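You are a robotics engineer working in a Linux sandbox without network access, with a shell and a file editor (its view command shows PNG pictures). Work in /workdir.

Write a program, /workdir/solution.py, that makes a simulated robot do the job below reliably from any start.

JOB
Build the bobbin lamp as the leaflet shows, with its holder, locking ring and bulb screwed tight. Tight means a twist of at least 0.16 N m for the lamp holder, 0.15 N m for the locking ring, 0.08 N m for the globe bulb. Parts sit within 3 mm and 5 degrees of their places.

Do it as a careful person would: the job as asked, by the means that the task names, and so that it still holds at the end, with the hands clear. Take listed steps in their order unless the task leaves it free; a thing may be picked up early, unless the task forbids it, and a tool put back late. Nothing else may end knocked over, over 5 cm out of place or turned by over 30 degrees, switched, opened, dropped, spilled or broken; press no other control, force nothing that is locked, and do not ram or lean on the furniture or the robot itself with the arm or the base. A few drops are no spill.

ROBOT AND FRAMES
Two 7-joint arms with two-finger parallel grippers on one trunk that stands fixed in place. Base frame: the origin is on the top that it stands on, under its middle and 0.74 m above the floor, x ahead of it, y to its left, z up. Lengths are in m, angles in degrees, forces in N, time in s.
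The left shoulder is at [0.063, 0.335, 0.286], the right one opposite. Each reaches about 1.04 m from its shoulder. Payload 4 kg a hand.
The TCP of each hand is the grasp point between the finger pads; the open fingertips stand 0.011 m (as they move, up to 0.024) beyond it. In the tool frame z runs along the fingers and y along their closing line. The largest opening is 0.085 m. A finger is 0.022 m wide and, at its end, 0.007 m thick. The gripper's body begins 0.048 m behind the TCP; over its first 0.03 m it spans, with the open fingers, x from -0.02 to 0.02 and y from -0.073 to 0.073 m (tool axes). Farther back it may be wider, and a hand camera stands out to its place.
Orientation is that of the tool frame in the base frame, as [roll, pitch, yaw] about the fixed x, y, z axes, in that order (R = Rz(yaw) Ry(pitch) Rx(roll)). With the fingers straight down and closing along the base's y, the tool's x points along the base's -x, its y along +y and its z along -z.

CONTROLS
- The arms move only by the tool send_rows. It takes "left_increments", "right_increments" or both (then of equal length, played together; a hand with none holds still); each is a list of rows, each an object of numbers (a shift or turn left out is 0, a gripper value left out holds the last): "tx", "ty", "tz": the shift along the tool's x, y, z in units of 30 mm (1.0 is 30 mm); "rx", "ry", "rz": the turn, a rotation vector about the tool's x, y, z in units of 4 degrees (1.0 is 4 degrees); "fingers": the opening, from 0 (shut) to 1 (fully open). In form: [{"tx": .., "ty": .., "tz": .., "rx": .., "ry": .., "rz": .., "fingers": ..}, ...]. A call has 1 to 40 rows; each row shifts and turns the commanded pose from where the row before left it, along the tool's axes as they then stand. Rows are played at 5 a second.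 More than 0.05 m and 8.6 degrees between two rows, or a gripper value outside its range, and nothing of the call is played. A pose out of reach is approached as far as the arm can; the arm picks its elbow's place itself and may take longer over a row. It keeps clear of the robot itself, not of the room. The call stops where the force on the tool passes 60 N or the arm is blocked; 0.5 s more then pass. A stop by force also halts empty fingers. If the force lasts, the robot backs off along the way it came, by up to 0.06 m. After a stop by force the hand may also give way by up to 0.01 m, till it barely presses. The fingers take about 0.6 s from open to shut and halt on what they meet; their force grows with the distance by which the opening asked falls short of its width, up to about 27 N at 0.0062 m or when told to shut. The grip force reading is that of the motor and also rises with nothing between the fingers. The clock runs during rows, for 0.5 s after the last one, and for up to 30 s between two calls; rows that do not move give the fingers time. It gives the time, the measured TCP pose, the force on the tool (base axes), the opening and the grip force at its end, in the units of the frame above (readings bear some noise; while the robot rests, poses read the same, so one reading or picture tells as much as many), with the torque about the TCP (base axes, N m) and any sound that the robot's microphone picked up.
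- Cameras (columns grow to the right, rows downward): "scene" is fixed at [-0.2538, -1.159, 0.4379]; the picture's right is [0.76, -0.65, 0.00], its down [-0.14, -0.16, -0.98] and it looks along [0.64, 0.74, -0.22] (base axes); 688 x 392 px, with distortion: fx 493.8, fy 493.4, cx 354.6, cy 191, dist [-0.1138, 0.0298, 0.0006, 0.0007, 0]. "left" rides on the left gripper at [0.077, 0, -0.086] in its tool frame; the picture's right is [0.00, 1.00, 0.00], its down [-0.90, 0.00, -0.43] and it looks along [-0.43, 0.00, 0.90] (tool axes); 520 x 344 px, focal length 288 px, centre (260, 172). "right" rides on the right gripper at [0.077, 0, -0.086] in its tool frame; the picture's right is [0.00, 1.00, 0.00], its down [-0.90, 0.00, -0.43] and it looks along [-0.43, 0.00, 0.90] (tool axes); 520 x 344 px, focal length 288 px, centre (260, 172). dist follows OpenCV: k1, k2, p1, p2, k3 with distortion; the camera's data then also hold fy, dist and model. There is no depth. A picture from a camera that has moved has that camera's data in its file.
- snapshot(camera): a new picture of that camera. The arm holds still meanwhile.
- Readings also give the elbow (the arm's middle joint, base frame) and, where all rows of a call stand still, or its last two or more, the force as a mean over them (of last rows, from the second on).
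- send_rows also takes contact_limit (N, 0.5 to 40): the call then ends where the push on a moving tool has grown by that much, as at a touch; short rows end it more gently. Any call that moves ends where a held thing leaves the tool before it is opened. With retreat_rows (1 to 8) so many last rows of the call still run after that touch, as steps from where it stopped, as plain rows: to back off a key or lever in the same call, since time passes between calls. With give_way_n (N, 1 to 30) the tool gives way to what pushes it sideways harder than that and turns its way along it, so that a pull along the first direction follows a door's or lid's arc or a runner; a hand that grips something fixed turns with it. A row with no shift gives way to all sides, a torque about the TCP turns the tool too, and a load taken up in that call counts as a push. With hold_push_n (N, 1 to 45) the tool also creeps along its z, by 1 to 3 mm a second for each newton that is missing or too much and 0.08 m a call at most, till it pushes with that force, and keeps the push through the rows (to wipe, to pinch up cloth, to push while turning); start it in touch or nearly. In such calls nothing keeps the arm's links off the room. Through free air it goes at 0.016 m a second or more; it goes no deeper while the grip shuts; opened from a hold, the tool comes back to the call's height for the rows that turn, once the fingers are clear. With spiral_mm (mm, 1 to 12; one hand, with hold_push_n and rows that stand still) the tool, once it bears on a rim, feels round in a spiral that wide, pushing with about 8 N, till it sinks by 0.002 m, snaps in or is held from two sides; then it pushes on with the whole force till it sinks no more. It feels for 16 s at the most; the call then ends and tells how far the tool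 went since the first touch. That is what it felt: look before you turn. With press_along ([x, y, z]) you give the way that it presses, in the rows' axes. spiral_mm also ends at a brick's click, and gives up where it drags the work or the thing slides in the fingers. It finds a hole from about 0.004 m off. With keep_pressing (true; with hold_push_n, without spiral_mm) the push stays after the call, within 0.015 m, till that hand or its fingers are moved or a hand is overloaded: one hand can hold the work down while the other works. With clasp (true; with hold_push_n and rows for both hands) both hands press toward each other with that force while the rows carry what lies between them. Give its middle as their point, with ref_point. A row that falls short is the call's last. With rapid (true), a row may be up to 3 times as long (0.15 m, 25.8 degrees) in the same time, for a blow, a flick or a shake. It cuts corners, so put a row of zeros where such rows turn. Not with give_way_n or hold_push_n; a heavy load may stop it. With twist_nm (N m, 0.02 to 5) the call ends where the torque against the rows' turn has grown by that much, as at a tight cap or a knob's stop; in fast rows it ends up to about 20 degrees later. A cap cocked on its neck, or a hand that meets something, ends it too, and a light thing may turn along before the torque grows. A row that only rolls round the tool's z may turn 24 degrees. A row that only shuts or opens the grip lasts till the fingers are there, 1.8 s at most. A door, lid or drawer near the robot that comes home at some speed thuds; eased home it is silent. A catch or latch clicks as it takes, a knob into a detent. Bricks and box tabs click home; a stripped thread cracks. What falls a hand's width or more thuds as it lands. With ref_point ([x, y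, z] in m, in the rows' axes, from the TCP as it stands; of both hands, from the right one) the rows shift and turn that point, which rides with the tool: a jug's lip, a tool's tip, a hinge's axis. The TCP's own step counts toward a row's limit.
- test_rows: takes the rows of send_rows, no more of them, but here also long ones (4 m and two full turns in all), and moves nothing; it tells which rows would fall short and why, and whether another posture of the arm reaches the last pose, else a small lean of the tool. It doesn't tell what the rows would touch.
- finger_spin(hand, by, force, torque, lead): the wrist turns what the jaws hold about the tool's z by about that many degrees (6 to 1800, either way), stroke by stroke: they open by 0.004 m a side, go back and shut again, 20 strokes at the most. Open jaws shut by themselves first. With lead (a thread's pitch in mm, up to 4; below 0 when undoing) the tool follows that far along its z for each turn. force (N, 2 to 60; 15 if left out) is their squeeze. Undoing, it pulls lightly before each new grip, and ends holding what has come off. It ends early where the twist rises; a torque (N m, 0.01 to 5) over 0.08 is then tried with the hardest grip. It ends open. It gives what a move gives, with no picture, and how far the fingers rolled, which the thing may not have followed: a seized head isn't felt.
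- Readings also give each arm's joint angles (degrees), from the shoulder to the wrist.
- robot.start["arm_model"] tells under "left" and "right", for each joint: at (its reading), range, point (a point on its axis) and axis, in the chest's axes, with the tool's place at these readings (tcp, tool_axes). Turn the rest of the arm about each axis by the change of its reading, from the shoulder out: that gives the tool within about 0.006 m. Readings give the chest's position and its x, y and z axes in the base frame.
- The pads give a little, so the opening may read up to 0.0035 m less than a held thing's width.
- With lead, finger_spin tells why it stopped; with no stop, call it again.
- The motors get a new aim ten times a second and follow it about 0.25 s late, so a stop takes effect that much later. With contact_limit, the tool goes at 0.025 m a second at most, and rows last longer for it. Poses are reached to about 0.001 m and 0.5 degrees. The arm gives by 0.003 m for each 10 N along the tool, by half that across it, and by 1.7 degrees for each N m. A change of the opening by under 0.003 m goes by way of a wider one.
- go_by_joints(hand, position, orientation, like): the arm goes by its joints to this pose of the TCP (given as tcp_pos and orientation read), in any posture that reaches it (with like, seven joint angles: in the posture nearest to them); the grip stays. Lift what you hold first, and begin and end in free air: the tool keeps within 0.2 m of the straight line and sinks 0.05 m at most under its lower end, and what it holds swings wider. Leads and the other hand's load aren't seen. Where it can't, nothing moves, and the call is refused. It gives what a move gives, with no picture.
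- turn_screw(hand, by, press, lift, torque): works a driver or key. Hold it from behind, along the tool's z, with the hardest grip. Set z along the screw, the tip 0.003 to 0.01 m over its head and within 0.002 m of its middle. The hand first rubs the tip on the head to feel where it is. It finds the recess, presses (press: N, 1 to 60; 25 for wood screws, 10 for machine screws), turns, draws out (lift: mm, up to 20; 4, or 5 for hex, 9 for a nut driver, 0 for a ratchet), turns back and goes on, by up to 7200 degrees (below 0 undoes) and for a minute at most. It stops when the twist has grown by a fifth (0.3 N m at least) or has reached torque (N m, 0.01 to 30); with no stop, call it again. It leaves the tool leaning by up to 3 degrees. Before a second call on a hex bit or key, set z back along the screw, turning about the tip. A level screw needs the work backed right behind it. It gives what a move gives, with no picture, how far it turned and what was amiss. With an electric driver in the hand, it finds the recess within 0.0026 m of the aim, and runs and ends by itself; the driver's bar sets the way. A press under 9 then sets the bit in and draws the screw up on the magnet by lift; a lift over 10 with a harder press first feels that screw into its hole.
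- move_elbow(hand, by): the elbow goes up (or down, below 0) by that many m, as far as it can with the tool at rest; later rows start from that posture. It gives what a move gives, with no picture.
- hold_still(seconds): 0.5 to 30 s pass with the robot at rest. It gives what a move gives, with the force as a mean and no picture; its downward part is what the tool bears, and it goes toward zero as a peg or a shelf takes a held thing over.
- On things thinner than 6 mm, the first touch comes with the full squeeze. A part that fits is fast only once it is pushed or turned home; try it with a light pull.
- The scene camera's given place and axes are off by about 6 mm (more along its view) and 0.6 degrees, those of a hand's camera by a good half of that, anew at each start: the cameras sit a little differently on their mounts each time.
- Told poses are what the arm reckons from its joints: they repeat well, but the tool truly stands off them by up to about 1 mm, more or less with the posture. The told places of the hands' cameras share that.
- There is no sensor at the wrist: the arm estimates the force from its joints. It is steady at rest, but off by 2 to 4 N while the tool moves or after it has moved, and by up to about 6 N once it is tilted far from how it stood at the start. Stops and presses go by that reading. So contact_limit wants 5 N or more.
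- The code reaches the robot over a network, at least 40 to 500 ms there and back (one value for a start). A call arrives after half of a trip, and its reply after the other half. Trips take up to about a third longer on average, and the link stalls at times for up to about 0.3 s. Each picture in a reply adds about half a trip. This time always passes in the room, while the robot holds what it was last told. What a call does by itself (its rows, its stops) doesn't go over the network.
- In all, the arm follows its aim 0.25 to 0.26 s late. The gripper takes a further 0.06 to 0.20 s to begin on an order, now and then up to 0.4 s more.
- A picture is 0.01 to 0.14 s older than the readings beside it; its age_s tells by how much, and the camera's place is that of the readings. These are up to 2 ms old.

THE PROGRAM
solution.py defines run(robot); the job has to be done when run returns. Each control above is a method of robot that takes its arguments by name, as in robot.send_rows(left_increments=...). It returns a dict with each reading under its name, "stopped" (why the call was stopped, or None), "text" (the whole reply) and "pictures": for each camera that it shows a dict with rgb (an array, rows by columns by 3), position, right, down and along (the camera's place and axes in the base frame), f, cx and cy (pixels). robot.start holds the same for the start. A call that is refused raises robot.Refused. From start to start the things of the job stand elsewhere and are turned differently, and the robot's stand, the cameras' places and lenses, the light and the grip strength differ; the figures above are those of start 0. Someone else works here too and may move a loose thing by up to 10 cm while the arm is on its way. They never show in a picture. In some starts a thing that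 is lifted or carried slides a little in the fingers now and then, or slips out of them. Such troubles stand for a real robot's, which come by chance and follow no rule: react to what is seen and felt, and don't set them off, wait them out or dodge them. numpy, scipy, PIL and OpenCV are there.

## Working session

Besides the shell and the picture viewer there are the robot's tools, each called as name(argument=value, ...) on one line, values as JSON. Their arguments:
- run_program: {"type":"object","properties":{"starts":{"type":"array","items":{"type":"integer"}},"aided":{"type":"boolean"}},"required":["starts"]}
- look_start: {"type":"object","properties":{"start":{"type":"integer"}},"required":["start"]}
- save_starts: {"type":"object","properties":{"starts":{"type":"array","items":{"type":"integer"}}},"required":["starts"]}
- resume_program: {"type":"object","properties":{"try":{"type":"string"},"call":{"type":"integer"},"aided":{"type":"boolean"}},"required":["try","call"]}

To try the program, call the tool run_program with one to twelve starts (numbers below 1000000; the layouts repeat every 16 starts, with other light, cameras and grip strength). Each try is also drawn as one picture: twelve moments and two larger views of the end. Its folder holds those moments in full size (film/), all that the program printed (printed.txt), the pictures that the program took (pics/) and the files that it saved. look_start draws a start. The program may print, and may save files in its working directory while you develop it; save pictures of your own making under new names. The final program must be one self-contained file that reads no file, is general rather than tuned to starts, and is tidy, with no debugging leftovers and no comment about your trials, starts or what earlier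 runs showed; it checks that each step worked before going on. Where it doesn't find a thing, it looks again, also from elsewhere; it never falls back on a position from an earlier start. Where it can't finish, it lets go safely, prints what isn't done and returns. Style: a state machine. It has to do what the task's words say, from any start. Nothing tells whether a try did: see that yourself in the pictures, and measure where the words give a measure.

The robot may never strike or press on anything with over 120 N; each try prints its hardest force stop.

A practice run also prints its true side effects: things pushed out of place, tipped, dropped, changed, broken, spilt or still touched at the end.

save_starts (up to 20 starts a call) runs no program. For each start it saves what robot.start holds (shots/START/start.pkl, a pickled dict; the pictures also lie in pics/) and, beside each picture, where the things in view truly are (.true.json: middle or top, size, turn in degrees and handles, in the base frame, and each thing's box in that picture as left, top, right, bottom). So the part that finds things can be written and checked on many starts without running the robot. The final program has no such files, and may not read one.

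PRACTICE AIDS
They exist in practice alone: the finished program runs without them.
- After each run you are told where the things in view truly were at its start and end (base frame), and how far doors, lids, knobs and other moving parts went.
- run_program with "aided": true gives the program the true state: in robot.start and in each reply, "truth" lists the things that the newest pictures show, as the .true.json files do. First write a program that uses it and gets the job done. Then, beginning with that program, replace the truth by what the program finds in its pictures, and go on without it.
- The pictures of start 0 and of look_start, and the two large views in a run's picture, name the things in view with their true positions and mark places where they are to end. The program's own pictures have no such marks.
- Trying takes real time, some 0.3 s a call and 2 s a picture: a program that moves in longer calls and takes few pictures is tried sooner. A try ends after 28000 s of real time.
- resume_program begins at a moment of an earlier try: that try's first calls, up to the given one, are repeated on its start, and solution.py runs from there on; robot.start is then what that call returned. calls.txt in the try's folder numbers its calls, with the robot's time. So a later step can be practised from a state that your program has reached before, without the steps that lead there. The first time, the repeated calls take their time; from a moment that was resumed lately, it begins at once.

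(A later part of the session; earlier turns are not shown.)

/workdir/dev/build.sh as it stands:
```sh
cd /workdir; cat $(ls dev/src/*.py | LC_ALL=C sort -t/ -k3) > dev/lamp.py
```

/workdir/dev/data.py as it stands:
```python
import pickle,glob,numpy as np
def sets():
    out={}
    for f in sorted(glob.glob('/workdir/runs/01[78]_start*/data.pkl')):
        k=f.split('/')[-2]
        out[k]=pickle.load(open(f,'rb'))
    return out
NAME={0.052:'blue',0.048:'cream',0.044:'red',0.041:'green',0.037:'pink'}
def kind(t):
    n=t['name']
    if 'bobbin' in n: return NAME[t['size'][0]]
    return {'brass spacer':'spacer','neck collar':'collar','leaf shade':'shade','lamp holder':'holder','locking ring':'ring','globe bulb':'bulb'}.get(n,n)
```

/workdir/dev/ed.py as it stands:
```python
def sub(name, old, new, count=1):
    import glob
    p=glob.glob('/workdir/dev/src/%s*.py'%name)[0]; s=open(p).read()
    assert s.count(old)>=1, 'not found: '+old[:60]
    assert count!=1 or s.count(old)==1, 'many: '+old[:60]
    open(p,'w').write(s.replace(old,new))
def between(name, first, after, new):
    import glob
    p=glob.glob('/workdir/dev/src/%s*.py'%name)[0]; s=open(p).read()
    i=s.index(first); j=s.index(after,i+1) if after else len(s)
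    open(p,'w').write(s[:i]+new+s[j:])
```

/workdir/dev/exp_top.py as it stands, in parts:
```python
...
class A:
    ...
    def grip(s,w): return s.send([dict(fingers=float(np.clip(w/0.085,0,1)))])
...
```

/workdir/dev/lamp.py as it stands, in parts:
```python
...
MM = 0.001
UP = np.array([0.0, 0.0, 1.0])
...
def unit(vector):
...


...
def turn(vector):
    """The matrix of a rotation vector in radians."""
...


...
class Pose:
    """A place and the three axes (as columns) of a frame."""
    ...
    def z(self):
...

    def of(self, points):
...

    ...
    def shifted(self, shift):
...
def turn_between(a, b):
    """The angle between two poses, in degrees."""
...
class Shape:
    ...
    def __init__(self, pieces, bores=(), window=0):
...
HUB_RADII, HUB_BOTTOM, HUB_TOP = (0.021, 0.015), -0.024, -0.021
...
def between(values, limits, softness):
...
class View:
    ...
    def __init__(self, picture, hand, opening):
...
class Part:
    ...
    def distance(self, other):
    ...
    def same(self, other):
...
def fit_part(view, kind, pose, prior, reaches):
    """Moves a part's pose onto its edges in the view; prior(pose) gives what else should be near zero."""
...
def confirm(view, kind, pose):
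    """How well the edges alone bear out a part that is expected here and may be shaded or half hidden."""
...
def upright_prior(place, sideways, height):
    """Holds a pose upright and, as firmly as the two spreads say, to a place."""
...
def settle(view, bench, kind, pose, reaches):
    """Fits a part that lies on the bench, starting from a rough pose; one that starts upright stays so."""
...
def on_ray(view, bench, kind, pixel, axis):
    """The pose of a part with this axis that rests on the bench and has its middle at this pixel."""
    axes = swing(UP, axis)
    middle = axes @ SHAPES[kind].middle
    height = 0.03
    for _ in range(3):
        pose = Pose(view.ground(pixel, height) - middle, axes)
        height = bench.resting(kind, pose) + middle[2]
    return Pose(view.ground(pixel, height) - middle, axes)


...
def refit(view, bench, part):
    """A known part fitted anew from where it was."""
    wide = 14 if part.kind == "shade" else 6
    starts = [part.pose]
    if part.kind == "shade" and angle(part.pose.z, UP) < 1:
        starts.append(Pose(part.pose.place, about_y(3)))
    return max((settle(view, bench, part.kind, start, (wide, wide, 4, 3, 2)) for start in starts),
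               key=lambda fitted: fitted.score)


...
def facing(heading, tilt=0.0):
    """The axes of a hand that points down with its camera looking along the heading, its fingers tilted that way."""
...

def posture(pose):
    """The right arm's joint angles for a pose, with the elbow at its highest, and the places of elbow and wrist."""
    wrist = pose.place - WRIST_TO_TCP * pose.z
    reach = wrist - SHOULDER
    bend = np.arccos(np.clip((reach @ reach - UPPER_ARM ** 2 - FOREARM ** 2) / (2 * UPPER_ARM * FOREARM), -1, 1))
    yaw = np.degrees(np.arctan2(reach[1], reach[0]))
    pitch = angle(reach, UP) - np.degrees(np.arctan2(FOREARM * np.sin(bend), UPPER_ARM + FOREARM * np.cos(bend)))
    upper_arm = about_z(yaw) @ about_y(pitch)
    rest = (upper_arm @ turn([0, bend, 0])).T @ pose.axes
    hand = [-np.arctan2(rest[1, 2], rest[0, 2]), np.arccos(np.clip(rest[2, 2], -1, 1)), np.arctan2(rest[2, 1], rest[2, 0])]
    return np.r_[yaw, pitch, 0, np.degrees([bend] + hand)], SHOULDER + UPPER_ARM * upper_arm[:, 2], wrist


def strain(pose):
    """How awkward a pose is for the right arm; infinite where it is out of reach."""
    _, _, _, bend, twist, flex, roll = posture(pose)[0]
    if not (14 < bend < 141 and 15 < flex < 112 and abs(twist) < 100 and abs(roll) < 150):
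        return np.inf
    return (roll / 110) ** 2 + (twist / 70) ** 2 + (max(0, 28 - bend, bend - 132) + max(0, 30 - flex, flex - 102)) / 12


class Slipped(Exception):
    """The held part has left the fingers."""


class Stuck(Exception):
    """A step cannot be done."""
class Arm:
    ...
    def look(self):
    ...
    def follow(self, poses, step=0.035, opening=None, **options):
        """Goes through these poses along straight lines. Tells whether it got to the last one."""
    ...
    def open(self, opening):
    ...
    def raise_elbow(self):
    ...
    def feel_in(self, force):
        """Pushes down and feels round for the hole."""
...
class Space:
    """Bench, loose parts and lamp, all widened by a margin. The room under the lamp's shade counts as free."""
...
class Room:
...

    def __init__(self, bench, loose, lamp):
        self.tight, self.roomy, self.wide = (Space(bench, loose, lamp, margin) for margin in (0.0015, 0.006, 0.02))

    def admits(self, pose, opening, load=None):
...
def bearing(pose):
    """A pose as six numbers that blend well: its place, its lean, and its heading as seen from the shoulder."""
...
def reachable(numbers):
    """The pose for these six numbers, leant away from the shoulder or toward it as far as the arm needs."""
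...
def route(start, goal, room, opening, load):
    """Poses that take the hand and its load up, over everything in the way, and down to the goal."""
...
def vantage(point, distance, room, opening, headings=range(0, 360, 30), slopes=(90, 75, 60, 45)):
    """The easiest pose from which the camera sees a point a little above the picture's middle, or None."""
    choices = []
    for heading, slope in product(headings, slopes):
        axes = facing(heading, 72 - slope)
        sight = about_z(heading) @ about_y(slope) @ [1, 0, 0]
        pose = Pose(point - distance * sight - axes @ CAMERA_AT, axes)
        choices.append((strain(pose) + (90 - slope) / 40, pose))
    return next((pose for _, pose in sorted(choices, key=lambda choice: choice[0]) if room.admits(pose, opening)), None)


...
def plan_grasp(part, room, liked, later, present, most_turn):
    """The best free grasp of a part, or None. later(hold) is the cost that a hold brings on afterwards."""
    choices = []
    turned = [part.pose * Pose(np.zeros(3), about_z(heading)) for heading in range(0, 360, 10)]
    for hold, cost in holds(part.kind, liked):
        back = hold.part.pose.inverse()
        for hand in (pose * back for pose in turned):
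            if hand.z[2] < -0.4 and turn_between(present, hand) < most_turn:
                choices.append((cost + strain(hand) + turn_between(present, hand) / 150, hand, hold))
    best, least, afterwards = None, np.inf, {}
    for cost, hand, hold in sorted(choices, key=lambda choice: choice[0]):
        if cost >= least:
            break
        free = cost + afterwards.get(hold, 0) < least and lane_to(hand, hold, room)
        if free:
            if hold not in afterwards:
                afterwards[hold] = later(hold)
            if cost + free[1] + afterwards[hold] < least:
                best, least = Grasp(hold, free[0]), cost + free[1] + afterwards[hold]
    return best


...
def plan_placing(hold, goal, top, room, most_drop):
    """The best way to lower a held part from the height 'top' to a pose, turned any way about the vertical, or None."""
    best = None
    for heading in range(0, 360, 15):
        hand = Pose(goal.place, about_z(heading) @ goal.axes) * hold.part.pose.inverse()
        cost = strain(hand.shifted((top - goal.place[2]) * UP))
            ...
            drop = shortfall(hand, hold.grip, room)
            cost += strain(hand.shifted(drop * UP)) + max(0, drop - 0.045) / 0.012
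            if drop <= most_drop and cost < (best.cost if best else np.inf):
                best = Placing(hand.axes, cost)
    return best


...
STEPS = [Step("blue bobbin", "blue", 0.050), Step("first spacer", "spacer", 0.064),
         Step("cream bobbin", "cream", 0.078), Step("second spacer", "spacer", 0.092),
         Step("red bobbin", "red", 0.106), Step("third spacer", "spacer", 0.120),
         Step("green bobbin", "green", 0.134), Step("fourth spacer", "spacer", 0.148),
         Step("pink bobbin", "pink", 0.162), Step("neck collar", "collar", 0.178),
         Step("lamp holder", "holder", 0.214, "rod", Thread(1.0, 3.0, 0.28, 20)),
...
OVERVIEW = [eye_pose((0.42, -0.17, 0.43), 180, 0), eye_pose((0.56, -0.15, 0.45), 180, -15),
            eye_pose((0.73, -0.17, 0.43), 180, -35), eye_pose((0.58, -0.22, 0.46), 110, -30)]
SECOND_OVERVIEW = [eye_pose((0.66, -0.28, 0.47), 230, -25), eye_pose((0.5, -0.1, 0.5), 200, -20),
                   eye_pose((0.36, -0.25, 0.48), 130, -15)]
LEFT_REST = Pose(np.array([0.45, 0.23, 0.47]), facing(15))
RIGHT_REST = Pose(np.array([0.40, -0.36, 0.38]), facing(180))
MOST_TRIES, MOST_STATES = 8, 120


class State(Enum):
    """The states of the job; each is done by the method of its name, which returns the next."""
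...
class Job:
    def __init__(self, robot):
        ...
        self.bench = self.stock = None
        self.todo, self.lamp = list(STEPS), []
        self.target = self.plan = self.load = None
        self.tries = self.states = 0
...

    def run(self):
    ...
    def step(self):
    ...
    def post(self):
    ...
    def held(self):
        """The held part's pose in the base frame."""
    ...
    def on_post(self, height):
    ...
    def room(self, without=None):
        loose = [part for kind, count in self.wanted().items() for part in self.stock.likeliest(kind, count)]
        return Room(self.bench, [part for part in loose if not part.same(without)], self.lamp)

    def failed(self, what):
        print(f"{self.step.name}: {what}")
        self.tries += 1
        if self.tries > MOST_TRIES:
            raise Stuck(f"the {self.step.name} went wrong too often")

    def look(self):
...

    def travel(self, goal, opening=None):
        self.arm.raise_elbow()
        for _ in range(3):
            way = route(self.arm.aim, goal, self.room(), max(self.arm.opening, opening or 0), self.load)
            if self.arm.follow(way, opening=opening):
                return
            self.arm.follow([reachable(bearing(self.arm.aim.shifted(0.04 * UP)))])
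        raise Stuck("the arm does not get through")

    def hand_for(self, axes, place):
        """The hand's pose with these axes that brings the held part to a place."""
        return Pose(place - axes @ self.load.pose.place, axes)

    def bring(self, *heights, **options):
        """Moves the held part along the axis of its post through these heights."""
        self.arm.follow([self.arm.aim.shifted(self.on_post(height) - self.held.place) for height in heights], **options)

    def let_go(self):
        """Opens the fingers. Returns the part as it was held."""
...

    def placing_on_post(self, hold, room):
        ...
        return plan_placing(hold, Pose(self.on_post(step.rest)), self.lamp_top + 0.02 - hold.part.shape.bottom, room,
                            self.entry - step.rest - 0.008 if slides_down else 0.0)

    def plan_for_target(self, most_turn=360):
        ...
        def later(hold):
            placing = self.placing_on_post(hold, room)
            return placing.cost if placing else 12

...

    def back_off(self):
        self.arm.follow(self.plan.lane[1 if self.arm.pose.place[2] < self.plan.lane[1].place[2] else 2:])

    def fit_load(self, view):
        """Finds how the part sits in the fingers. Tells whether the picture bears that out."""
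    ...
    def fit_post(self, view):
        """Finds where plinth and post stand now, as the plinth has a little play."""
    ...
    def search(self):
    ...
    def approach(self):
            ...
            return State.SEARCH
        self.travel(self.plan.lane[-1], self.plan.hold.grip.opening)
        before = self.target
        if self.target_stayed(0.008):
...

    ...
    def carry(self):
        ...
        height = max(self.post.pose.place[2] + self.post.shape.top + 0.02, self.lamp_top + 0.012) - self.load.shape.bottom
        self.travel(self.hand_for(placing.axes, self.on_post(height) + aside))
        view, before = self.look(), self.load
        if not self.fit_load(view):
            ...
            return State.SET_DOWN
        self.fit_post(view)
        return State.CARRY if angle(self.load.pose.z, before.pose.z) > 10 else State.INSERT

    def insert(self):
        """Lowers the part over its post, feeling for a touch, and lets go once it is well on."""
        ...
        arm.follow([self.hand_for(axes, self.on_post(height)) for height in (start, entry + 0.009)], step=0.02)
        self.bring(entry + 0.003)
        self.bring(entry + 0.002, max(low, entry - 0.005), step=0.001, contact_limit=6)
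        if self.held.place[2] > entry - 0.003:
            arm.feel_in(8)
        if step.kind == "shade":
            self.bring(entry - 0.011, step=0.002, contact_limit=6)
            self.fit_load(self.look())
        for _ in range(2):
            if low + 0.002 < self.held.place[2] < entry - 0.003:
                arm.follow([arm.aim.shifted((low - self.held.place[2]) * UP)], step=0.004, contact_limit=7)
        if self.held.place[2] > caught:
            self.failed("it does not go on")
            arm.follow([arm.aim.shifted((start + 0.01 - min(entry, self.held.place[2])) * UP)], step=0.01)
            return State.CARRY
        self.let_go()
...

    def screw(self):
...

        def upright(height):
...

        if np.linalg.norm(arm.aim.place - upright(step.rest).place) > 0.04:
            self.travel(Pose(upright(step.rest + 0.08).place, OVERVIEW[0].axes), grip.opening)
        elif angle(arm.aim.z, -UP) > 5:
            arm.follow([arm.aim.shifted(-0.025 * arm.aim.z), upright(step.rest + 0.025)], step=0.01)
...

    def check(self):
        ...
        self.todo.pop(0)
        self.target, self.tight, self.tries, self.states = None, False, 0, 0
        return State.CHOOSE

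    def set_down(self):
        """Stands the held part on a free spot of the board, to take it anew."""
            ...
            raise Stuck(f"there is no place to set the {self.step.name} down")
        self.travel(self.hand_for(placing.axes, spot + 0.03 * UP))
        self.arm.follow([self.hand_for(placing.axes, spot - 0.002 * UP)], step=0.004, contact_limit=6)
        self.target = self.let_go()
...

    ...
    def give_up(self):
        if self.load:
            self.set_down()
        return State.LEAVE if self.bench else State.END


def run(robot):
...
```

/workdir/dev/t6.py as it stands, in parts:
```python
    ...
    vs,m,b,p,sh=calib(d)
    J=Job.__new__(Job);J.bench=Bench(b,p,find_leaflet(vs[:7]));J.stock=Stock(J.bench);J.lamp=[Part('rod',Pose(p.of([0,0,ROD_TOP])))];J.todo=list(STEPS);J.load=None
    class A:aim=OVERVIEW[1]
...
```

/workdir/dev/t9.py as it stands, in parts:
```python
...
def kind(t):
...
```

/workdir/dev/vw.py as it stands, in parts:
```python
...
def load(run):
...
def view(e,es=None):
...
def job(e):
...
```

resume_program(try="022_start25", call=231, aided=true)

```text
start 25: the program ran to its end; ended at 673 s after 109 calls; force stops 0; side effects: bl shade is still touched; picture: runs/024_start25/film.png
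truly, at the start (base frame, m): wooden bobbin middle [0.182, -0.212, 0.022], turned 38.0 degrees; brass spacer middle [0.45, -0.276, 0.024], turned 0.0 degrees; wooden bobbin middle [0.54, -0.022, 0.018], turned -65.0 degrees; brass spacer middle [0.39, -0.276, 0.024], turned 0.0 degrees; wooden bobbin middle [0.604, -0.27, 0.022], turned 154.0 degrees; brass spacer middle [0.33, -0.276, 0.024], turned 0.0 degrees; wooden bobbin middle [0.331, -0.146, 0.022], turned -101.0 degrees; brass spacer middle [0.27, -0.276, 0.024], turned 0.0 degrees; wooden bobbin middle [0.517, -0.249, 0.022], turned -140.0 degrees; neck collar middle [0.6, -0.367, 0.006], turned 68.0 degrees; leaf shade middle [0.973, -0.11, 0.061], turned -107.0 degrees; lamp holder middle [0.701, -0.316, 0.041], turned -19.0 degrees; locking ring middle [0.789, -0.152, 0.018], turned -74.0 degrees; globe bulb middle [0.737, -0.043, 0.05], turned -7.0 degrees; lamp plinth middle [0.58, -0.151, 0.103], turned 0.0 degrees; lamp leaflet middle [0.58, 0.172, 0.133], turned 6.0 degrees
truly, at the end (base frame, m): wooden bobbin middle [0.581, -0.151, 0.05], turned -88.0 degrees; wooden bobbin middle [0.58, -0.15, 0.078], turned -128.0 degrees; wooden bobbin middle [0.58, -0.15, 0.106], turned 152.0 degrees; brass spacer middle [0.58, -0.151, 0.119], turned 3.0 degrees; wooden bobbin middle [0.58, -0.15, 0.133], turned -107.0 degrees; brass spacer middle [0.579, -0.151, 0.147], turned 39.0 degrees; wooden bobbin middle [0.58, -0.15, 0.161], turned -158.0 degrees; neck collar middle [0.58, -0.15, 0.177], turned 72.0 degrees; leaf shade middle [0.58, -0.146, 0.283], turned -15.0 degrees; lamp holder middle [0.58, -0.151, 0.214], turned -13.0 degrees; locking ring middle [0.789, -0.152, 0.018], turned -74.0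 degrees; globe bulb middle [0.737, -0.043, 0.05], turned -7.0 degrees; lamp plinth middle [0.58, -0.151, 0.103], turned -2.0 degrees; lamp board middle [0.58, -0.181, 0.015], turned 0.0 degrees; lamp leaflet middle [0.58, 0.172, 0.133], turned 6.0 degrees
near 0 0 true z -9 tilt 1 est tilt 0.6 uv(-1.6,1.0) F (0.8,-0.5,-0.9) ([0.58, -0.151, 0.214], 0)
near 0 2 true z -9 tilt 0 est tilt 0.5 uv(-0.5,1.7) F (3.3,1.1,-1.1) ([0.58, -0.151, 0.214], 0)
near 0 -2 true z -7 tilt 1 est tilt 0.6 uv(-1.0,1.2) F (3.5,-0.6,0.1) ([0.58, -0.151, 0.214], 0)
near 2 0 true z -8 tilt 1 est tilt 1.0 uv(-0.4,1.6) F (4.2,-0.3,0.1) ([0.58, -0.151, 0.214], 0)
near -2 0 true z -8 tilt 1 est tilt 1.0 uv(-2.0,1.2) F (1.0,-0.6,-1.5) ([0.58, -0.151, 0.214], 0)
near 2 2 true z -9 tilt 1 est tilt 0.9 uv(-0.3,1.8) F (3.2,0.0,-0.4) ([0.58, -0.151, 0.214], 0)
near -2 -2 true z -7 tilt 2 est tilt 1.1 uv(-2.3,1.3) F (0.0,-1.0,-2.8) ([0.58, -0.151, 0.214], 0)
near 0 3.5 true z -9 tilt 1 est tilt 0.7 uv(-2.0,2.1) F (2.1,-1.1,-0.6) ([0.58, -0.151, 0.214], 0)
near 0 -3.5 true z 1 tilt 4 est tilt 7.6 uv(-7.1,1.2) F (6.9,-2.3,6.2) ([0.577, -0.151, 0.214], 1)
far 0 0 true z -9 tilt 1 est tilt 0.7 uv(-0.6,1.1) F (3.0,-0.5,-1.4) ([0.58, -0.151, 0.214], 0)
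far 0 2 true z -8 tilt 1 est tilt 0.1 uv(-0.8,2.0) F (3.2,0.1,-0.2) ([0.58, -0.151, 0.214], 0)
far 0 -2 true z 1 tilt 4 est tilt 3.1 uv(-0.0,-1.5) F (5.6,0.0,7.3) ([0.58, -0.151, 0.214], 0)
far 2 0 true z -10 tilt 1 est tilt 0.7 uv(-0.6,1.3) F (2.3,-0.2,-1.2) ([0.58, -0.151, 0.214], 0)
far -2 0 true z -6 tilt 2 est tilt 1.7 uv(-2.2,0.9) F (2.5,-1.6,-2.1) ([0.58, -0.151, 0.214], 0)
far 2 2 true z -10 tilt 1 est tilt 1.0 uv(-0.3,2.1) F (4.6,1.7,0.2) ([0.58, -0.151, 0.214], 0)
far -2 -2 true z 0 tilt 3 est tilt 2.7 uv(-3.2,-0.6) F (5.8,0.8,5.5) ([0.58, -0.151, 0.214], 0)
far 0 3.5 true z -7 tilt 1 est tilt 0.3 uv(-1.7,2.8) F (1.7,2.9,-1.5) ([0.58, -0.151, 0.214], 0)
far 0 -3.5 true z 1 tilt 4 est tilt 3.3 uv(-2.5,-2.1) F (6.2,0.0,8.1) ([0.58, -0.151, 0.214], 0)
u [-1.  0. -0.] load (-38.8,-83.8,36.0)
real 812 s, clock 673
```

```bash
cd /workdir && cat > dev/drops.py <<'EOF'
import sys,re,glob
seat=[50,64,78,92,106,120,134,148,162,178]
for f in sorted(sum([glob.glob('/workdir/runs/%s*/log.txt'%a.replace(':','_start')) for a in sys.argv[1:]],[])):
    o=[];k=0;a=None;st=''
    for l in open(f):
        m=re.match(r' *\d+ ([A-Z_]+) ',l)
        if m: st=m.group(1)
        if ' load True' in l: a=re.search(r' a(-?\d+)',l).group(1)
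        if 'open at' in l and st=='INSERT' and k<10: o.append('%.0f/a%s'%(float(re.search(r'\((.*?)\)',l).group(1).split(',')[2])-seat[k],a))
        if ' sits True' in l: k+=1
        if 'thud' in l: o.append('THUD')
    print(f.split('/')[-2][-2:],' '.join(o))
EOF
python dev/drops.py 022; grep -n "plan\|seen\|load" runs/022_start21/log.txt | head -6;  grep -n "plan\|seen\|load" runs/022_start29/log.txt | head -6; grep -h "out of reach" runs/022*/log.txt | grep -v move_elbow | cut -c1-250 | head
```

```text
16 34/a-39 26/a-24 55/a0 37/a-2 28/a-0 7/a8 -0/a-9 7/a20 1/a-38 -0/a2
18 79/a-24 68/a-1 114/a29 39/a-2 2/a-27 8/a8 1/a-0 6/a20 -0/a30 -0/a11
19 42/a29 63/a-3 54/a20 36/a-3 25/a-1 8/a8 -0/a-9 1/a8 28/a-10 0/a19
20 41/a31 70/a-2 55/a-14 37/a-1 24/a-9 8/a8 1/a-1 4/a8 1/a9 -3/a-11
21 85/a-1 THUD 67/a-2 56/a19 39/a-1 28/a-9 11/a8 0/a-9 4/a8 1/a-1 1/a10
22 40/a31 63/a-2 56/a-0 36/a-3 26/a-2 6/a7 0/a-1 -0/a7 1/a-1 1/a9
23 41/a-34 63/a-1 53/a-24 35/a-1 1/a-24 7/a8 -0/a-9 0/a8 0/a19 0/a2
24 86/a-9 63/a-2 41/a-14 41/a-2 24/a19 6/a8 0/a-29 2/a8 1/a-24 1/a2
25 43/a30 67/a-3 46/a-23 40/a-2 28/a-8 10/a8 1/a9 6/a19 1/a-9 0/a-10
26 86/a-1 THUD 66/a-1
27 84/a-9 68/a-2 55/a-22 38/a-3 28/a-1 8/a8 1/a-1 3/a8 0/a19 0/a-0
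29 138/a52 THUD 62/a-3 56/a-0 34/a-3 1/a-24 6/a8 0/a-1 6/a19 1/a9 1/a1
8:   37    plan a-0 roll36 held(0.0,0.0,14.1) way(0.0,0.0,1.0)
9:   52    #19 seen True (357,-43,22) s0.87 err(0.3,-0.3,0.1) tilt 0/0
11:   55    #21 seen True (357,-44,22) s0.71 err(-0.3,-0.7,0.4) tilt 0/0
15:   68    #28 load True s0.78 (0.7,-0.6,13.8) a-1 err(-0.4,-0.3,0.8) tilt 0/0 w54.0
26:   82    plan a-0 roll2 held(0.0,0.0,19.4) way(0.0,0.0,1.0)
27:   86    #37 seen True (450,-276,24) s0.92 err(-0.1,-0.4,-0.0) tilt 0/0
8:   30    plan a60 roll-14 held(0.0,0.0,16.6) way(0.0,0.0,1.0)
9:   44    #19 seen True (171,-272,20) s0.57 err(-1.2,0.7,0.6) tilt 29/30
11:   44    plan a50 roll-5 held(0.0,0.0,14.1) way(0.0,0.0,1.0)
12:   46    #21 seen True (170,-273,20) s0.55 err(-1.7,0.4,0.6) tilt 30/30
13:   46    plan a60 roll-14 held(0.0,0.0,14.1) way(0.0,0.0,1.0)
17:   59    #28 load True s0.72 (0.7,0.1,12.1) a52 err(-0.9,1.2,2.2) tilt 2/6 w52.1
  502    #237 send_rows (638.5,-64.7,370.4) F (-0.8,-2.2,0.5) w5.6 q (53,54,32,30,23,100,-86) right hand out of reach, approached as far as the arm can: row 21 (row 21: the arm would meet the other arm; short by 0.01 m and 3.0 degrees) 
  508    #239 send_rows (630.2,-66.8,381.4) F (-0.7,-2.4,-0.6) w5.6 q (57,74,140,30,-72,115,-61) right hand out of reach, approached as far as the arm can: row 3 (row 3: the arm would meet the other arm; short by 0.01 m and 1.0 degrees) 
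  510    #241 send_rows (629.1,-65.7,390.8) F (-1.2,-1.0,-0.9) w5.6 q (59,71,129,30,-60,111,-63) right hand out of reach, approached as far as the arm can: row 3 (row 3: the arm would meet the other arm; short by 0.003 m and 0.0 degrees) 
```

```bash
cd /workdir && grep -l "left the tool" runs/*/* 2>/dev/null; grep -h "left the tool" runs/*/printed.txt | cut -c1-260 | head; ls runs | tr '\n' ' '; for f in runs/022*/log.txt runs/021*/log.txt; do echo $f $(grep -c "seen False" $f) $(grep -c FAILED $f) $(grep -c SEARCH $f); done
```

```text
runs/008_start5/printed.txt
runs/011_start5/printed.txt
runs/012_start5/printed.txt
runs/020_start16/solution.py
runs/020_start17/solution.py
runs/020_start19/solution.py
runs/020_start22/solution.py
runs/021_start16/solution.py
runs/021_start17/solution.py
runs/021_start19/solution.py
runs/021_start22/solution.py
runs/022_start16/solution.py
runs/022_start18/solution.py
runs/022_start19/solution.py
runs/022_start20/solution.py
runs/022_start21/solution.py
runs/022_start22/solution.py
runs/022_start23/solution.py
runs/022_start24/solution.py
runs/022_start25/solution.py
runs/022_start26/solution.py
runs/022_start27/solution.py
runs/022_start29/solution.py
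runs/023_start25/solution.py
runs/024_start25/solution.py
STOP t 20.5 [ 0.3553 -0.0349  0.0659] [179.5, 34.6, 119.8] F [0.4, 0.4, 2.5] M [0.01, 0.32, -0.11] w 0.0 16.0 q [64, 47, -1, 97, 33, 62, 32] ['stopped in row 3 (right hand): the held thing left the tool; the commanded pose is now the measured one']
STOP t 44.5 [ 0.449  -0.2762  0.2615] [179.9, 0.0, 89.7] F [0.3, -1.5, -0.5] M [0.09, 0.08, -0.05] w 0.0 16.8 q [6, 14, -2, 99, 0, 67, 82] ['heard: thud', 'stopped in row 6 (right hand): the held thing left the tool; the commanded pose is now the measured one'
STOP t 239.3 [ 0.5225 -0.2453  0.0669] [179.8, -0.4, 0.5] F [0.6, -0.5, -1.4] M [0.05, 0.19, -0.01] w 0.0 17.5 q [11, 39, 1, 101, -1, 40, -9] ['stopped in row 3 (right hand): the held thing left the tool; the commanded pose is now the measured one']
002_start1 003_start0 004_start0 005_start5 006_start5 007_start5 008_start5 009_start5 010_start5 011_start5 012_start5 013_start5 014_start5 015_start5 016_start5 017_start16 017_start17 017_start18 017_start19 017_start22 017_start23 017_start25 017_start29 018_start17 018_start22 018_start25 018_start34 019_start17 020_start16 020_start17 020_start19 020_start22 021_start16 021_start17 021_start19 021_start22 022_start16 022_start18 022_start19 022_start20 022_start21 022_start22 022_start23 022_start24 022_start25 022_start26 022_start27 022_start29 023_start25 024_start25 runs/022_start16/log.txt 0 0 0
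runs/022_start18/log.txt 0 0 1
runs/022_start19/log.txt 0 0 0
runs/022_start20/log.txt 2 0 0
runs/022_start21/log.txt 1 0 1
runs/022_start22/log.txt 17 1 4
runs/022_start23/log.txt 0 0 0
runs/022_start24/log.txt 1 0 1
runs/022_start25/log.txt 0 4 0
runs/022_start26/log.txt 59 0 0
runs/022_start27/log.txt 0 0 0
runs/022_start29/log.txt 2 1 3
runs/021_start16/log.txt 9 9 8
runs/021_start17/log.txt 1 3 1
runs/021_start19/log.txt 0 9 0
runs/021_start22/log.txt 2 9 0
```

```bash
cd /workdir/dev && cat > t16.py <<'EOF'
# load-post error for variants of the post fit
from t9 import *
def one(run):
    rows=[]
    for e in load(run):
        if e['state']!='carry' or e['kind']=='shade': continue
        v=view(e);J=job(e);k=e['kind']
        tp=[t for t in e['truth'] if 'plinth' in t['name']];tl_=[t for t in e['truth'] if kind(t)==k and t['centre'][2]>.19]
        if not tp or not tl_: continue
        J.fit_load(v);P=v.hand*J.load.pose;p0=J.post.pose;J.fit_post(v);p1=J.post.pose
        p2=fit_part(v,J.post.kind,p0,upright_prior(p0.place,0.003,0.0001),(4,3,2,2))
        h=unit(v.hand.axes[:,0]*[1,1,0]);s=np.cross(UP,h)
        le=(P.of([0,0,-.015 if k=='bulb' else 0])-tl_[0]['centre'])[:2];r=[int(run[-2:]),J.post.kind=='rod',-np.degrees(np.arctan2(J.load.pose.z[0],-J.load.pose.z[2])),le@h[:2]*1e3,le@s[:2]*1e3]
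        for p in (p0,p1,p2):
            d=le-(p.place-tp[0]['centre'])[:2];r+=[d@h[:2]*1e3,d@s[:2]*1e3]
        rows.append(r)
    return rows
if __name__=='__main__':
    from multiprocessing import Pool
    R=np.array(sum(Pool(2).map(one,sys.argv[1:]),[]));np.set_printoptions(suppress=True,linewidth=150)
    print('load err | before | plinth+tip | tip only')
    for nm,m in (('rod a0',(R[:,1]==1)&(abs(R[:,2])<15)),('rod a-',(R[:,1]==1)&(R[:,2]<-15)),('rod a+',(R[:,1]==1)&(R[:,2]>15)),('holder',R[:,1]==0)):
        print(nm,m.sum(),np.median(R[m,3:],0).round(1),'sd',R[m,3:].std(0).round(1))
    for s in sorted(set(R[:,0])):
        m=(R[:,0]==s)&(abs(R[:,2])<15)&(R[:,1]==1);print(s,np.median(R[m,3:],0).round(1))
EOF
python t16.py 022:16 022:18 022:19 022:21 022:22 022:23 022:24 022:25 022:27 022:29 022:20
```

```text
load err | before | plinth+tip | tip only
rod a0 88 [-0.7 -0.3 -0.8  0.2 -1.   0.2 -1.1  0.2] sd [0.8 0.9 0.7 0.4 0.6 0.4 0.6 0.4]
rod a- 15 [-0.2  0.2  0.1  0.1  0.1  0.   0.2 -0.2] sd [0.7 0.6 0.6 0.3 0.6 0.4 0.9 0.7]
rod a+ 18 [-0.6 -0.3 -0.8  0.1 -0.6  0.1 -0.1  0.1] sd [1.7 0.7 1.6 0.4 1.6 0.4 2.1 0.4]
holder 20 [-0.2 -0.3 -0.5 -0.  -0.4  0.1 -0.6  0.1] sd [0.7 0.8 0.3 0.5 0.4 0.4 0.7 0.7]
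16.0 [-1.6 -0.8 -1.  -0.1 -1.3 -0.  -1.6 -0.1]
18.0 [-2.2 -0.4 -1.2  0.5 -1.2  0.5 -1.4  0.4]
19.0 [-0.3 -0.6 -1.1  0.2 -1.3  0.2 -1.3  0.1]
20.0 [ 0.5 -1.4 -0.3 -0.1 -0.3 -0.1 -0.4 -0.2]
21.0 [-1.  -0.3 -1.2  0.2 -1.3  0.2 -1.2  0.3]
22.0 [-0.1 -1.2 -0.7  0.3 -0.9  0.4 -0.7  0.2]
23.0 [-0.2  0.5 -1.4  0.4 -1.5  0.3 -1.1  0.2]
24.0 [-0.6  0.7 -0.6  0.1 -0.9  0.  -1.3  0. ]
25.0 [-1.1  1.3 -0.6  0.2 -0.6  0.1 -0.6  0.2]
27.0 [-0.7  0.3 -0.5  0.3 -0.8  0.3 -1.   0.3]
29.0 [-1.5  0.8 -1.4  0.4 -1.5  0.1 -1.7  0.1]
```

```bash
cd /workdir/dev && cat > /tmp/e1.py <<'EOF'
import sys; sys.path.insert(0,'/workdir/dev')
from ed import *
# 1 known part's score
sub('f_parts','''    return max((settle(view, bench, part.kind, start, (wide, wide, 4, 3, 2)) for start in starts),
               key=lambda fitted: fitted.score)
''','''    best = max((settle(view, bench, part.kind, start, (wide, wide, 4, 3, 2)) for start in starts),
               key=lambda fitted: fitted.score)
    if best.distance(part) < 0.003:
        best.score = max(best.score, min(part.score, confirm(view, part.kind, best.pose) ** 2))
    return best
''')
# 2 other arm
sub('i_job','''LEFT_REST = Pose(np.array([0.45, 0.23, 0.47]), facing(15))
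RIGHT_REST = Pose(np.array([0.40, -0.36, 0.38]), facing(180))
''','')
sub('g_arm','''def posture(pose):''','''LEFT_REST = Pose(np.array([0.45, 0.23, 0.47]), facing(15))
RIGHT_REST = Pose(np.array([0.40, -0.36, 0.38]), facing(180))


def posture(pose):''')
between('g_arm','def strain(pose)','class Slipped','''def strain(pose):
    """How awkward a pose is for the right arm; infinite where it is out of reach or too near the left hand."""
    (_, _, _, bend, twist, flex, roll), _, wrist = posture(pose)
    apart = np.hypot(np.linalg.norm((wrist - LEFT_REST.place)[:2]), max(0.0, LEFT_REST.place[2] - wrist[2]))
    if not (14 < bend < 141 and 15 < flex < 112 and abs(twist) < 100 and abs(roll) < 150 and apart > 0.18):
        return np.inf
    near_limits = max(0, 28 - bend, bend - 132) + max(0, 30 - flex, flex - 102)
    return (roll / 110) ** 2 + (twist / 70) ** 2 + near_limits / 12 + max(0, 0.24 - apart) / 0.03


''')
# 3 shun
sub('h_plan','''    def __init__(self, bench, loose, lamp):
        self.tight, self.roomy, self.wide = (Space(bench, loose, lamp, margin) for margin in (0.0015, 0.006, 0.02))
''','''    def __init__(self, bench, loose, lamp, shunned):
        self.tight, self.roomy, self.wide = (Space(bench, loose, lamp, margin) for margin in (0.0015, 0.006, 0.02))
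        self.shunned = shunned

    def effort(self, pose):
        """The strain of a pose, and more for each time that a pose like it has led to nothing."""
        return strain(pose) + 2 * sum(np.linalg.norm((pose.place - other.place)[:2]) < 0.05 and turn_between(pose, other) < 25
                                      for other in self.shunned)
''')
sub('h_plan','choices.append((strain(pose) + (90 - slope) / 40, pose))','choices.append((room.effort(pose) + (90 - slope) / 40, pose))')
sub('h_plan','choices.append((cost + strain(hand) + turn','choices.append((cost + room.effort(hand) + turn')
sub('h_plan','''            cost += strain(hand.shifted(drop * UP)) + max(0, drop - 0.045) / 0.012
''','''            cost += room.effort(hand.shifted(drop * UP)) + max(0, drop - 0.045) / 0.012 + max(0, drop - 0.07) / 0.003
''')
sub('i_job','''        self.todo, self.lamp = list(STEPS), []
''','''        self.todo, self.lamp, self.shunned = list(STEPS), [], []
''')
sub('i_job','if not part.same(without)], self.lamp)','if not part.same(without)], self.lamp, self.shunned)')
between('i_job','    def travel(self','    def hand_for','''    def travel(self, goal, opening=None):
        """Goes to a pose over all that is in the way. Tells whether it got there."""
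        arm = self.arm
        for _ in range(2):
            arm.raise_elbow()
            arm.follow(route(arm.aim, goal, self.room(), max(arm.opening, opening or 0), self.load), opening=opening)
            if np.linalg.norm(arm.pose.place - goal.place) < 0.005 and turn_between(arm.pose, goal) < 3:
                return True
            self.rise(0.04)
        self.shunned.append(goal)
        self.failed("the arm does not get through")
        return False

    def rise(self, height):
        self.arm.follow([reachable(bearing(self.arm.aim.shifted(height * UP)))], step=0.02)

''')
sub('i_job','''        print(f"{self.step.name}: {what}")
        self.tries += 1
        if self.tries > MOST_TRIES:
            raise Stuck(f"the {self.step.name} went wrong too often")
''','''        print(f"{self.step.name if self.todo else 'leaving'}: {what}")
        self.tries += 1
        if self.tries > MOST_TRIES and not self.trouble:
            raise Stuck(f"the {self.step.name} went wrong too often")
''')
sub('i_job','''    def back_off(self):
''','''    def back_off(self):
        """Gives up a grasp and goes back along its lane."""
        self.shunned.append(self.plan.lane[0])
''')
sub('i_job','''        self.travel(self.plan.lane[-1], self.plan.hold.grip.opening)
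        before''','''        if not self.travel(self.plan.lane[-1], self.plan.hold.grip.opening):
            return State.APPROACH
        before''')
sub('i_job','''        self.travel(self.hand_for(placing.axes, self.on_post(height) + aside))
        view, before''','''        if not self.travel(self.hand_for(placing.axes, self.on_post(height) + aside)):
            self.shunned.append(self.hand_for(placing.axes, self.on_post(height)))
            return State.CARRY
        view, before''')
sub('i_job','''        self.fit_post(view)
        return State.CARRY if''','''        self.fit_post(view)
        nearer = HALF_HIDDEN * unit(view.camera.place - self.held.place) * [1, 1, 0]
        self.load = replace(self.load, pose=self.load.pose.shifted(nearer @ view.hand.axes))
        return State.CARRY if''')
sub('i_job','MOST_TRIES, MOST_STATES = 8, 120\n','''HALF_HIDDEN = 0.0013  # a part between the fingers is this much nearer to the camera than its fit says
LONGEST_SLIDE = 0.088  # down the rod, once a part is let go
MOST_TRIES, MOST_STATES = 10, 120
''')
sub('i_job','self.entry - step.rest - 0.008 if slides_down else 0.0','min(self.entry - step.rest - 0.008, LONGEST_SLIDE) if slides_down else 0.0')
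sub('i_job','return placing.cost if placing else 12','return placing.cost if placing else 14')
sub('i_job','''        self.bring(entry + 0.003)
        self.bring(entry + 0.002, max(low, entry - 0.005), step=0.001, contact_limit=6)
        if self.held.place[2] > entry - 0.003:
            arm.feel_in(8)
        if step.kind == "shade":
            self.bring(entry - 0.011, step=0.002, contact_limit=6)
            self.fit_load(self.look())
''','''        if step.kind == "shade":
            self.hook_on(axes)
            self.bring(entry - 0.011, step=0.002, contact_limit=6)
            self.fit_load(self.look())
        else:
            self.bring(entry + 0.003)
            self.bring(entry + 0.002, max(low, entry - 0.005), step=0.001, contact_limit=6)
            if self.held.place[2] > entry - 0.003:
                arm.feel_in(8)
''')
sub('i_job','''            self.failed("it does not go on")
''','''            self.shunned.append(arm.aim)
            self.failed("it does not go on")
''')
sub('i_job','''    def let_go(self):''','''    def hook_on(self, axes):
        """Tips the shade toward the hand, hooks the low edge of its hub's hole against the holder and rights it there."""
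        inward = unit(self.load.pose.place[1] * axes[:, 1] * [1, 1, 0])
        hub = self.load.pose.of([0, 0, HUB_BOTTOM])
        poses = []
        for across, height, tilt in ((-7, 9, 10), (-7, 4, 10), (-7, -2, 10), (3, -2.5, 10), (3, -3, 6), (3, -4, 2), (2, -4.5, 0)):
            tipped = turn(np.radians(tilt) * np.cross(inward, UP)) @ axes
            poses.append(Pose(self.on_post(self.entry + HUB_BOTTOM + height * MM) + across * MM * inward - tipped @ hub, tipped))
        self.arm.follow(poses[:2])
        self.arm.follow(poses[2:], step=0.0015)

    def let_go(self):''')
sub('i_job','''            self.travel(Pose(upright(step.rest + 0.08).place, OVERVIEW[0].axes), grip.opening)
''','''            if not self.travel(Pose(upright(step.rest + 0.08).place, OVERVIEW[0].axes), grip.opening):
                return State.SCREW
''')
sub('i_job','''self.target, self.tight, self.tries, self.states = None, False, 0, 0''','''self.target, self.tight, self.shunned, self.tries, self.states = None, False, [], 0, 0''')
sub('i_job','''        self.travel(self.hand_for(placing.axes, spot + 0.03 * UP))
''','''        if not self.travel(self.hand_for(placing.axes, spot + 0.03 * UP)):
            return State.SET_DOWN
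''')
sub('i_job','''        self.arm.follow([reachable(bearing(self.arm.aim.shifted(0.04 * UP)))])
        return State.SEARCH''','''        self.rise(0.04)
        return State.SEARCH''')
sub('i_job','''        if self.load:
            self.set_down()
''','''        for _ in range(3):
            if self.load:
                self.set_down()
''')
EOF
python /tmp/e1.py && sed -i 's/J.load=None$/J.load=None;J.shunned=[]/' t6.py && sh build.sh && cat tl.py && python - <<'EOF'
import sys; sys.path.insert(0,'/workdir/dev')
from lamp import *
import re,glob,pickle
# wrist distances of all pictured poses in run 022
lo=[]
for f in sorted(glob.glob('/workdir/runs/022*/views.pkl')):
    for e in pickle.load(open(f,'rb')):
        w=posture(Pose(*e['hand']))[2];a=np.hypot(np.linalg.norm((w-LEFT_REST.place)[:2]),max(0,.47-w[2]))
        if a<.26: lo.append((round(a,3),f[-12:-10],e['n'],e['state'],e['kind'],w.round(2).tolist()))
for l in sorted(lo)[:12]: print(l)
print([round(strain(p),2) for p in OVERVIEW+SECOND_OVERVIEW])
EOF
python t6.py | cut -c1-520
```

```text
import sys;sys.path.insert(0,'/workdir/dev')
from data import *
from lamp import *
from mont import mont
np.set_printoptions(precision=4,suppress=True,linewidth=200)
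def mk(e):
    o=e['o'];hand=Pose(np.array(o['right_tcp_pos']),Rotation.from_euler('xyz',o['right_orientation'],degrees=True).as_matrix())
    return View(e['pic'],hand,o['right_gripper_width'])
def show(v,sc=1):
    im=np.clip(v.rgb[...,::-1]*165,0,255).astype('u1')
    return cv2.resize(im,None,fx=sc,fy=sc,interpolation=cv2.INTER_CUBIC)
def dots(im,px,col,sc=1,r=1):
    for p in px: cv2.circle(im,tuple(np.round(((np.clip(p,-999,2000)+.5)*sc-.5)*16).astype(int)),int(r*16),col,-1,cv2.LINE_AA,4)
def views_of(d,n=7):
    vs=[mk(e) for e in d]
    ms=[v.hand.inverse()*v.told for v in vs[:7]]
    M=Pose(np.mean([m.place for m in ms],0),Rotation.from_matrix([m.axes for m in ms]).mean().as_matrix())
    for v in vs:
        v.hand=v.told*M.inverse();g=board_gains(v);v.balance(g if g is not None else np.full(3,1/160));v.remount(np.zeros(6),12)
    return vs
def calib(d):
    vs=views_of(d)
    b=rectangle(vs[:4],'beech',0.012,BOARD_SIZE);p=rectangle(vs[:4],'walnut',0.04,(0.12,0.12))
    m,b,p,sh=calibrate(vs[:7],b,p)
    for v in vs: v.remount(m,3)
    return vs,m,b,p,sh
(np.float64(0.144), '19', 270, 'approach', 'bulb', [0.43, 0.09, 0.44])
(np.float64(0.145), '25', 269, 'carry', 'shade', [0.4, 0.09, 0.56])
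(np.float64(0.155), '29', 36, 'check', 'blue', [0.51, 0.09, 0.43])
(np.float64(0.177), '25', 55, 'approach', 'cream', [0.47, 0.06, 0.44])
(np.float64(0.186), '29', 204, 'approach', 'holder', [0.59, 0.11, 0.44])
(np.float64(0.187), '19', 272, 'close_in', 'bulb', [0.45, 0.07, 0.38])
(np.float64(0.194), '29', 28, 'carry', 'blue', [0.52, 0.06, 0.41])
(np.float64(0.196), '25', 275, 'insert', 'shade', [0.4, 0.04, 0.49])
(np.float64(0.198), '25', 279, 'check', 'shade', [0.39, 0.04, 0.53])
(np.float64(0.2), '16', 164, 'approach', 'pink', [0.39, 0.04, 0.45])
(np.float64(0.204), '18', 93, 'approach', 'red', [0.53, 0.05, 0.44])
(np.float64(0.207), '22', 261, 'search', 'ring', [0.55, 0.05, 0.54])
[np.float64(0.07), np.float64(0.07), np.float64(0.11), np.float64(1.04), np.float64(0.43), np.float64(0.01), np.float64(0.74)]
[ 11.1  43.    0.   92.5  -3.6  44.7 -85.6] [ 11.1  43.    0.   92.5  -3.6  44.7 -85.6] 0.0
[ 19.2  62.1   0.   17.4  -0.2 107.8  -1.4] [ 19.2  62.1   0.   17.4  -0.2 107.8  -1.4] 0.0
[  3.5  37.4   0.   61.1   0.8  81.3 -77.6] [  3.5  37.4   0.   61.1   0.8  81.3 -77.6] 0.0
16 blu a-30 r32 c2 r41 0.5s | spa a-0 r-8 c2 r11 0.5s | cre a-0 r-32 c1 r-4 0.4s | spa a-0 r-9 c0 r-4 0.2s | red a-0 r-43 c0 r-4 0.2s | spa a10 r-11 c0 r-4 0.2s | gre a-10 r-4 c0 r-4 0.2s | spa a20 r-14 c0 r41 0.2s | pin a-50 r41 c3 r101 0.6s | col a-0 r5 c0 r-4 0.2s | hol a-30 r-6 c0 r-4 0.4s | sha a-40 r-11 c1 r11 0.3s | rin a-0 r-74 c0 r-4 0.3s | bul a20 r73 c1 r86 0.5s
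17 blu a30 r-13 c1 r-64 0.4s | spa a-0 r-8 c2 r-4 0.4s | cre a-0 r-19 c1 r-4 0.3s | spa a-0 r-9 c0 r-4 0.2s | red a-20 r-70 c0 r-19 0.2s | spa a10 r-1 c0 r-4 0.2s | gre a-20 r-88 c0 r-4 0.2s | spa a20 r-14 c0 r41 0.2s | pin a-0 r-32 c0 r-4 0.2s | col a20 r-49 c0 r41 0.4s | hol a-0 r1 c0 r-4 0.4s | sha a-30 r-2 c0 r-4 0.2s | rin a20 r89 c1 r-79 0.6s | bul a30 r-68 c1 r-94 0.7s
18 blu a30 r-53 c1 r-64 1.0s | spa a-0 r-8 c2 r11 0.4s | cre a30 r-49 c1 r-64 0.4s | spa a-0 r-9 c0 r-4 0.2s | red a-20 r40 c0 r-19 0.2s | spa a10 r-11 c0 r-4 0.2s | gre a-0 r-4 c0 r-4 0.2s | spa a20 r-14 c0 r41 0.2s | pin a30 r-4 c1 r-64 0.3s | col a10 r-4 c0 r-4 0.2s | hol a-0 r-15 c0 r-4 0.4s | sha a-40 r-17 c1 r11 0.3s | rin a-0 r-78 c0 r-4 0.2s | bul a-0 r3 c0 r-4 0.3s
19 blu a30 r-12 c1 r-64 0.3s | spa a-0 r-8 c2 r11 0.4s | cre a10 r-7 c1 r-4 0.3s | spa a-0 r-9 c0 r-4 0.2s | red a-0 r-25 c0 r-4 0.2s | spa a10 r-11 c0 r-4 0.2s | gre a-10 r-67 c0 r-4 0.3s | spa a10 r-4 c0 r-4 0.2s | pin a-10 r49 c0 r-4 0.2s | col a20 r0 c0 r41 0.2s | hol a-0 r2 c0 r-4 0.4s | sha a-30 r-23 c0 r-4 0.2s | rin a-10 r-39 c0 r-4 0.2s | bul a20 r51 c1 r86 0.6s
22 blu a30 r-13 c1 r-64 0.3s | spa a-0 r-8 c2 r-4 0.4s | cre a-0 r-19 c1 r-4 0.4s | spa a-0 r-9 c0 r-4 0.2s | red a-0 r-7 c0 r-4 0.2s | spa a10 r-11 c0 r-4 0.2s | gre a-10 r-28 c0 r-4 0.2s | spa a20 r-14 c0 r41 0.2s | pin a-0 r-17 c0 r-4 0.2s | col a10 r-6 c0 r-4 0.2s | hol a-0 r4 c0 r-4 0.4s | sha a-30 r-0 c0 r-4 0.2s | rin a-30 r64 STAGE 0.4s | bul a-90 r59 STAGE 0.8s
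23 blu a-30 r36 c2 r41 0.5s | spa a-0 r-8 c2 r-4 0.6s | cre a-20 r-121 c1 r-19 0.3s | spa a-0 r-9 c0 r-4 0.3s | red a-20 r-78 c0 r-4 0.3s | spa a10 r-11 c0 r-4 0.3s | gre a-20 r-19 c0 r11 0.3s | spa a10 r-4 c0 r-4 0.3s | pin a20 r-14 c0 r41 0.3s | col a-0 r-29 c0 r-4 0.3s | hol a-0 r-20 c0 r-4 0.4s | sha a-30 r-24 c0 r-4 0.3s | rin a10 r-99 c0 r56 0.5s | bul a10 r11 c1 r86 0.4s
25 blu a30 r-23 c1 r-64 0.4s | spa a-0 r-8 c2 r-4 0.4s | cre a-20 r57 c1 r-19 0.3s | spa a-0 r-9 c0 r-4 0.3s | red a-10 r-6 c0 r-4 0.3s | spa a10 r-11 c0 r-4 0.3s | gre a10 r-24 c0 r-4 0.3s | spa a20 r-14 c0 r41 0.3s | pin a-0 r10 c0 r-4 0.3s | col a-0 r4 c0 r-4 0.3s | hol a-0 r-1 c0 r-4 0.5s | sha a-50 r-8 c3 r71 0.4s | rin a-10 r-4 c0 r-4 0.3s | bul a-10 r-13 c0 r-4 0.3s
29 blu a60 r-14 c1 r-94 0.3s | spa a-0 r-8 c2 r11 0.4s | cre a-0 r-25 c1 r-4 0.3s | spa a-0 r-9 c0 r-4 0.2s | red a-20 r-70 c0 r-19 0.2s | spa a10 r-11 c0 r-4 0.2s | gre a-0 r-31 c0 r-4 0.2s | spa a20 r-14 c0 r41 0.2s | pin a10 r-12 c0 r-4 0.2s | col a-0 r-1 c0 r-4 0.2s | hol a100 r-123 c3 r116 0.4s | sha a-30 r0 c0 r11 0.3s | rin a30 r-85 STAGE 0.5s | bul a10 r-86 c1 r-79 0.4s
34 blu a30 r-64 c1 r-64 0.9s | spa a-0 r-8 c2 r11 0.4s | cre a30 r-50 c1 r-64 0.4s | spa a-0 r-9 c0 r-4 0.2s | red a-20 r40 c0 r-19 0.2s | spa a10 r-11 c0 r-4 0.2s | gre a-0 r-5 c0 r-4 0.2s | spa a10 r-4 c0 r-4 0.2s | pin a30 r-4 c1 r-64 0.3s | col a10 r-4 c0 r-4 0.2s | hol a-0 r-15 c0 r-4 0.4s | sha a-40 r-17 c1 r11 0.3s | rin a-0 r-68 c0 r-4 0.2s | bul a-0 r3 c0 r-4 0.3s
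```

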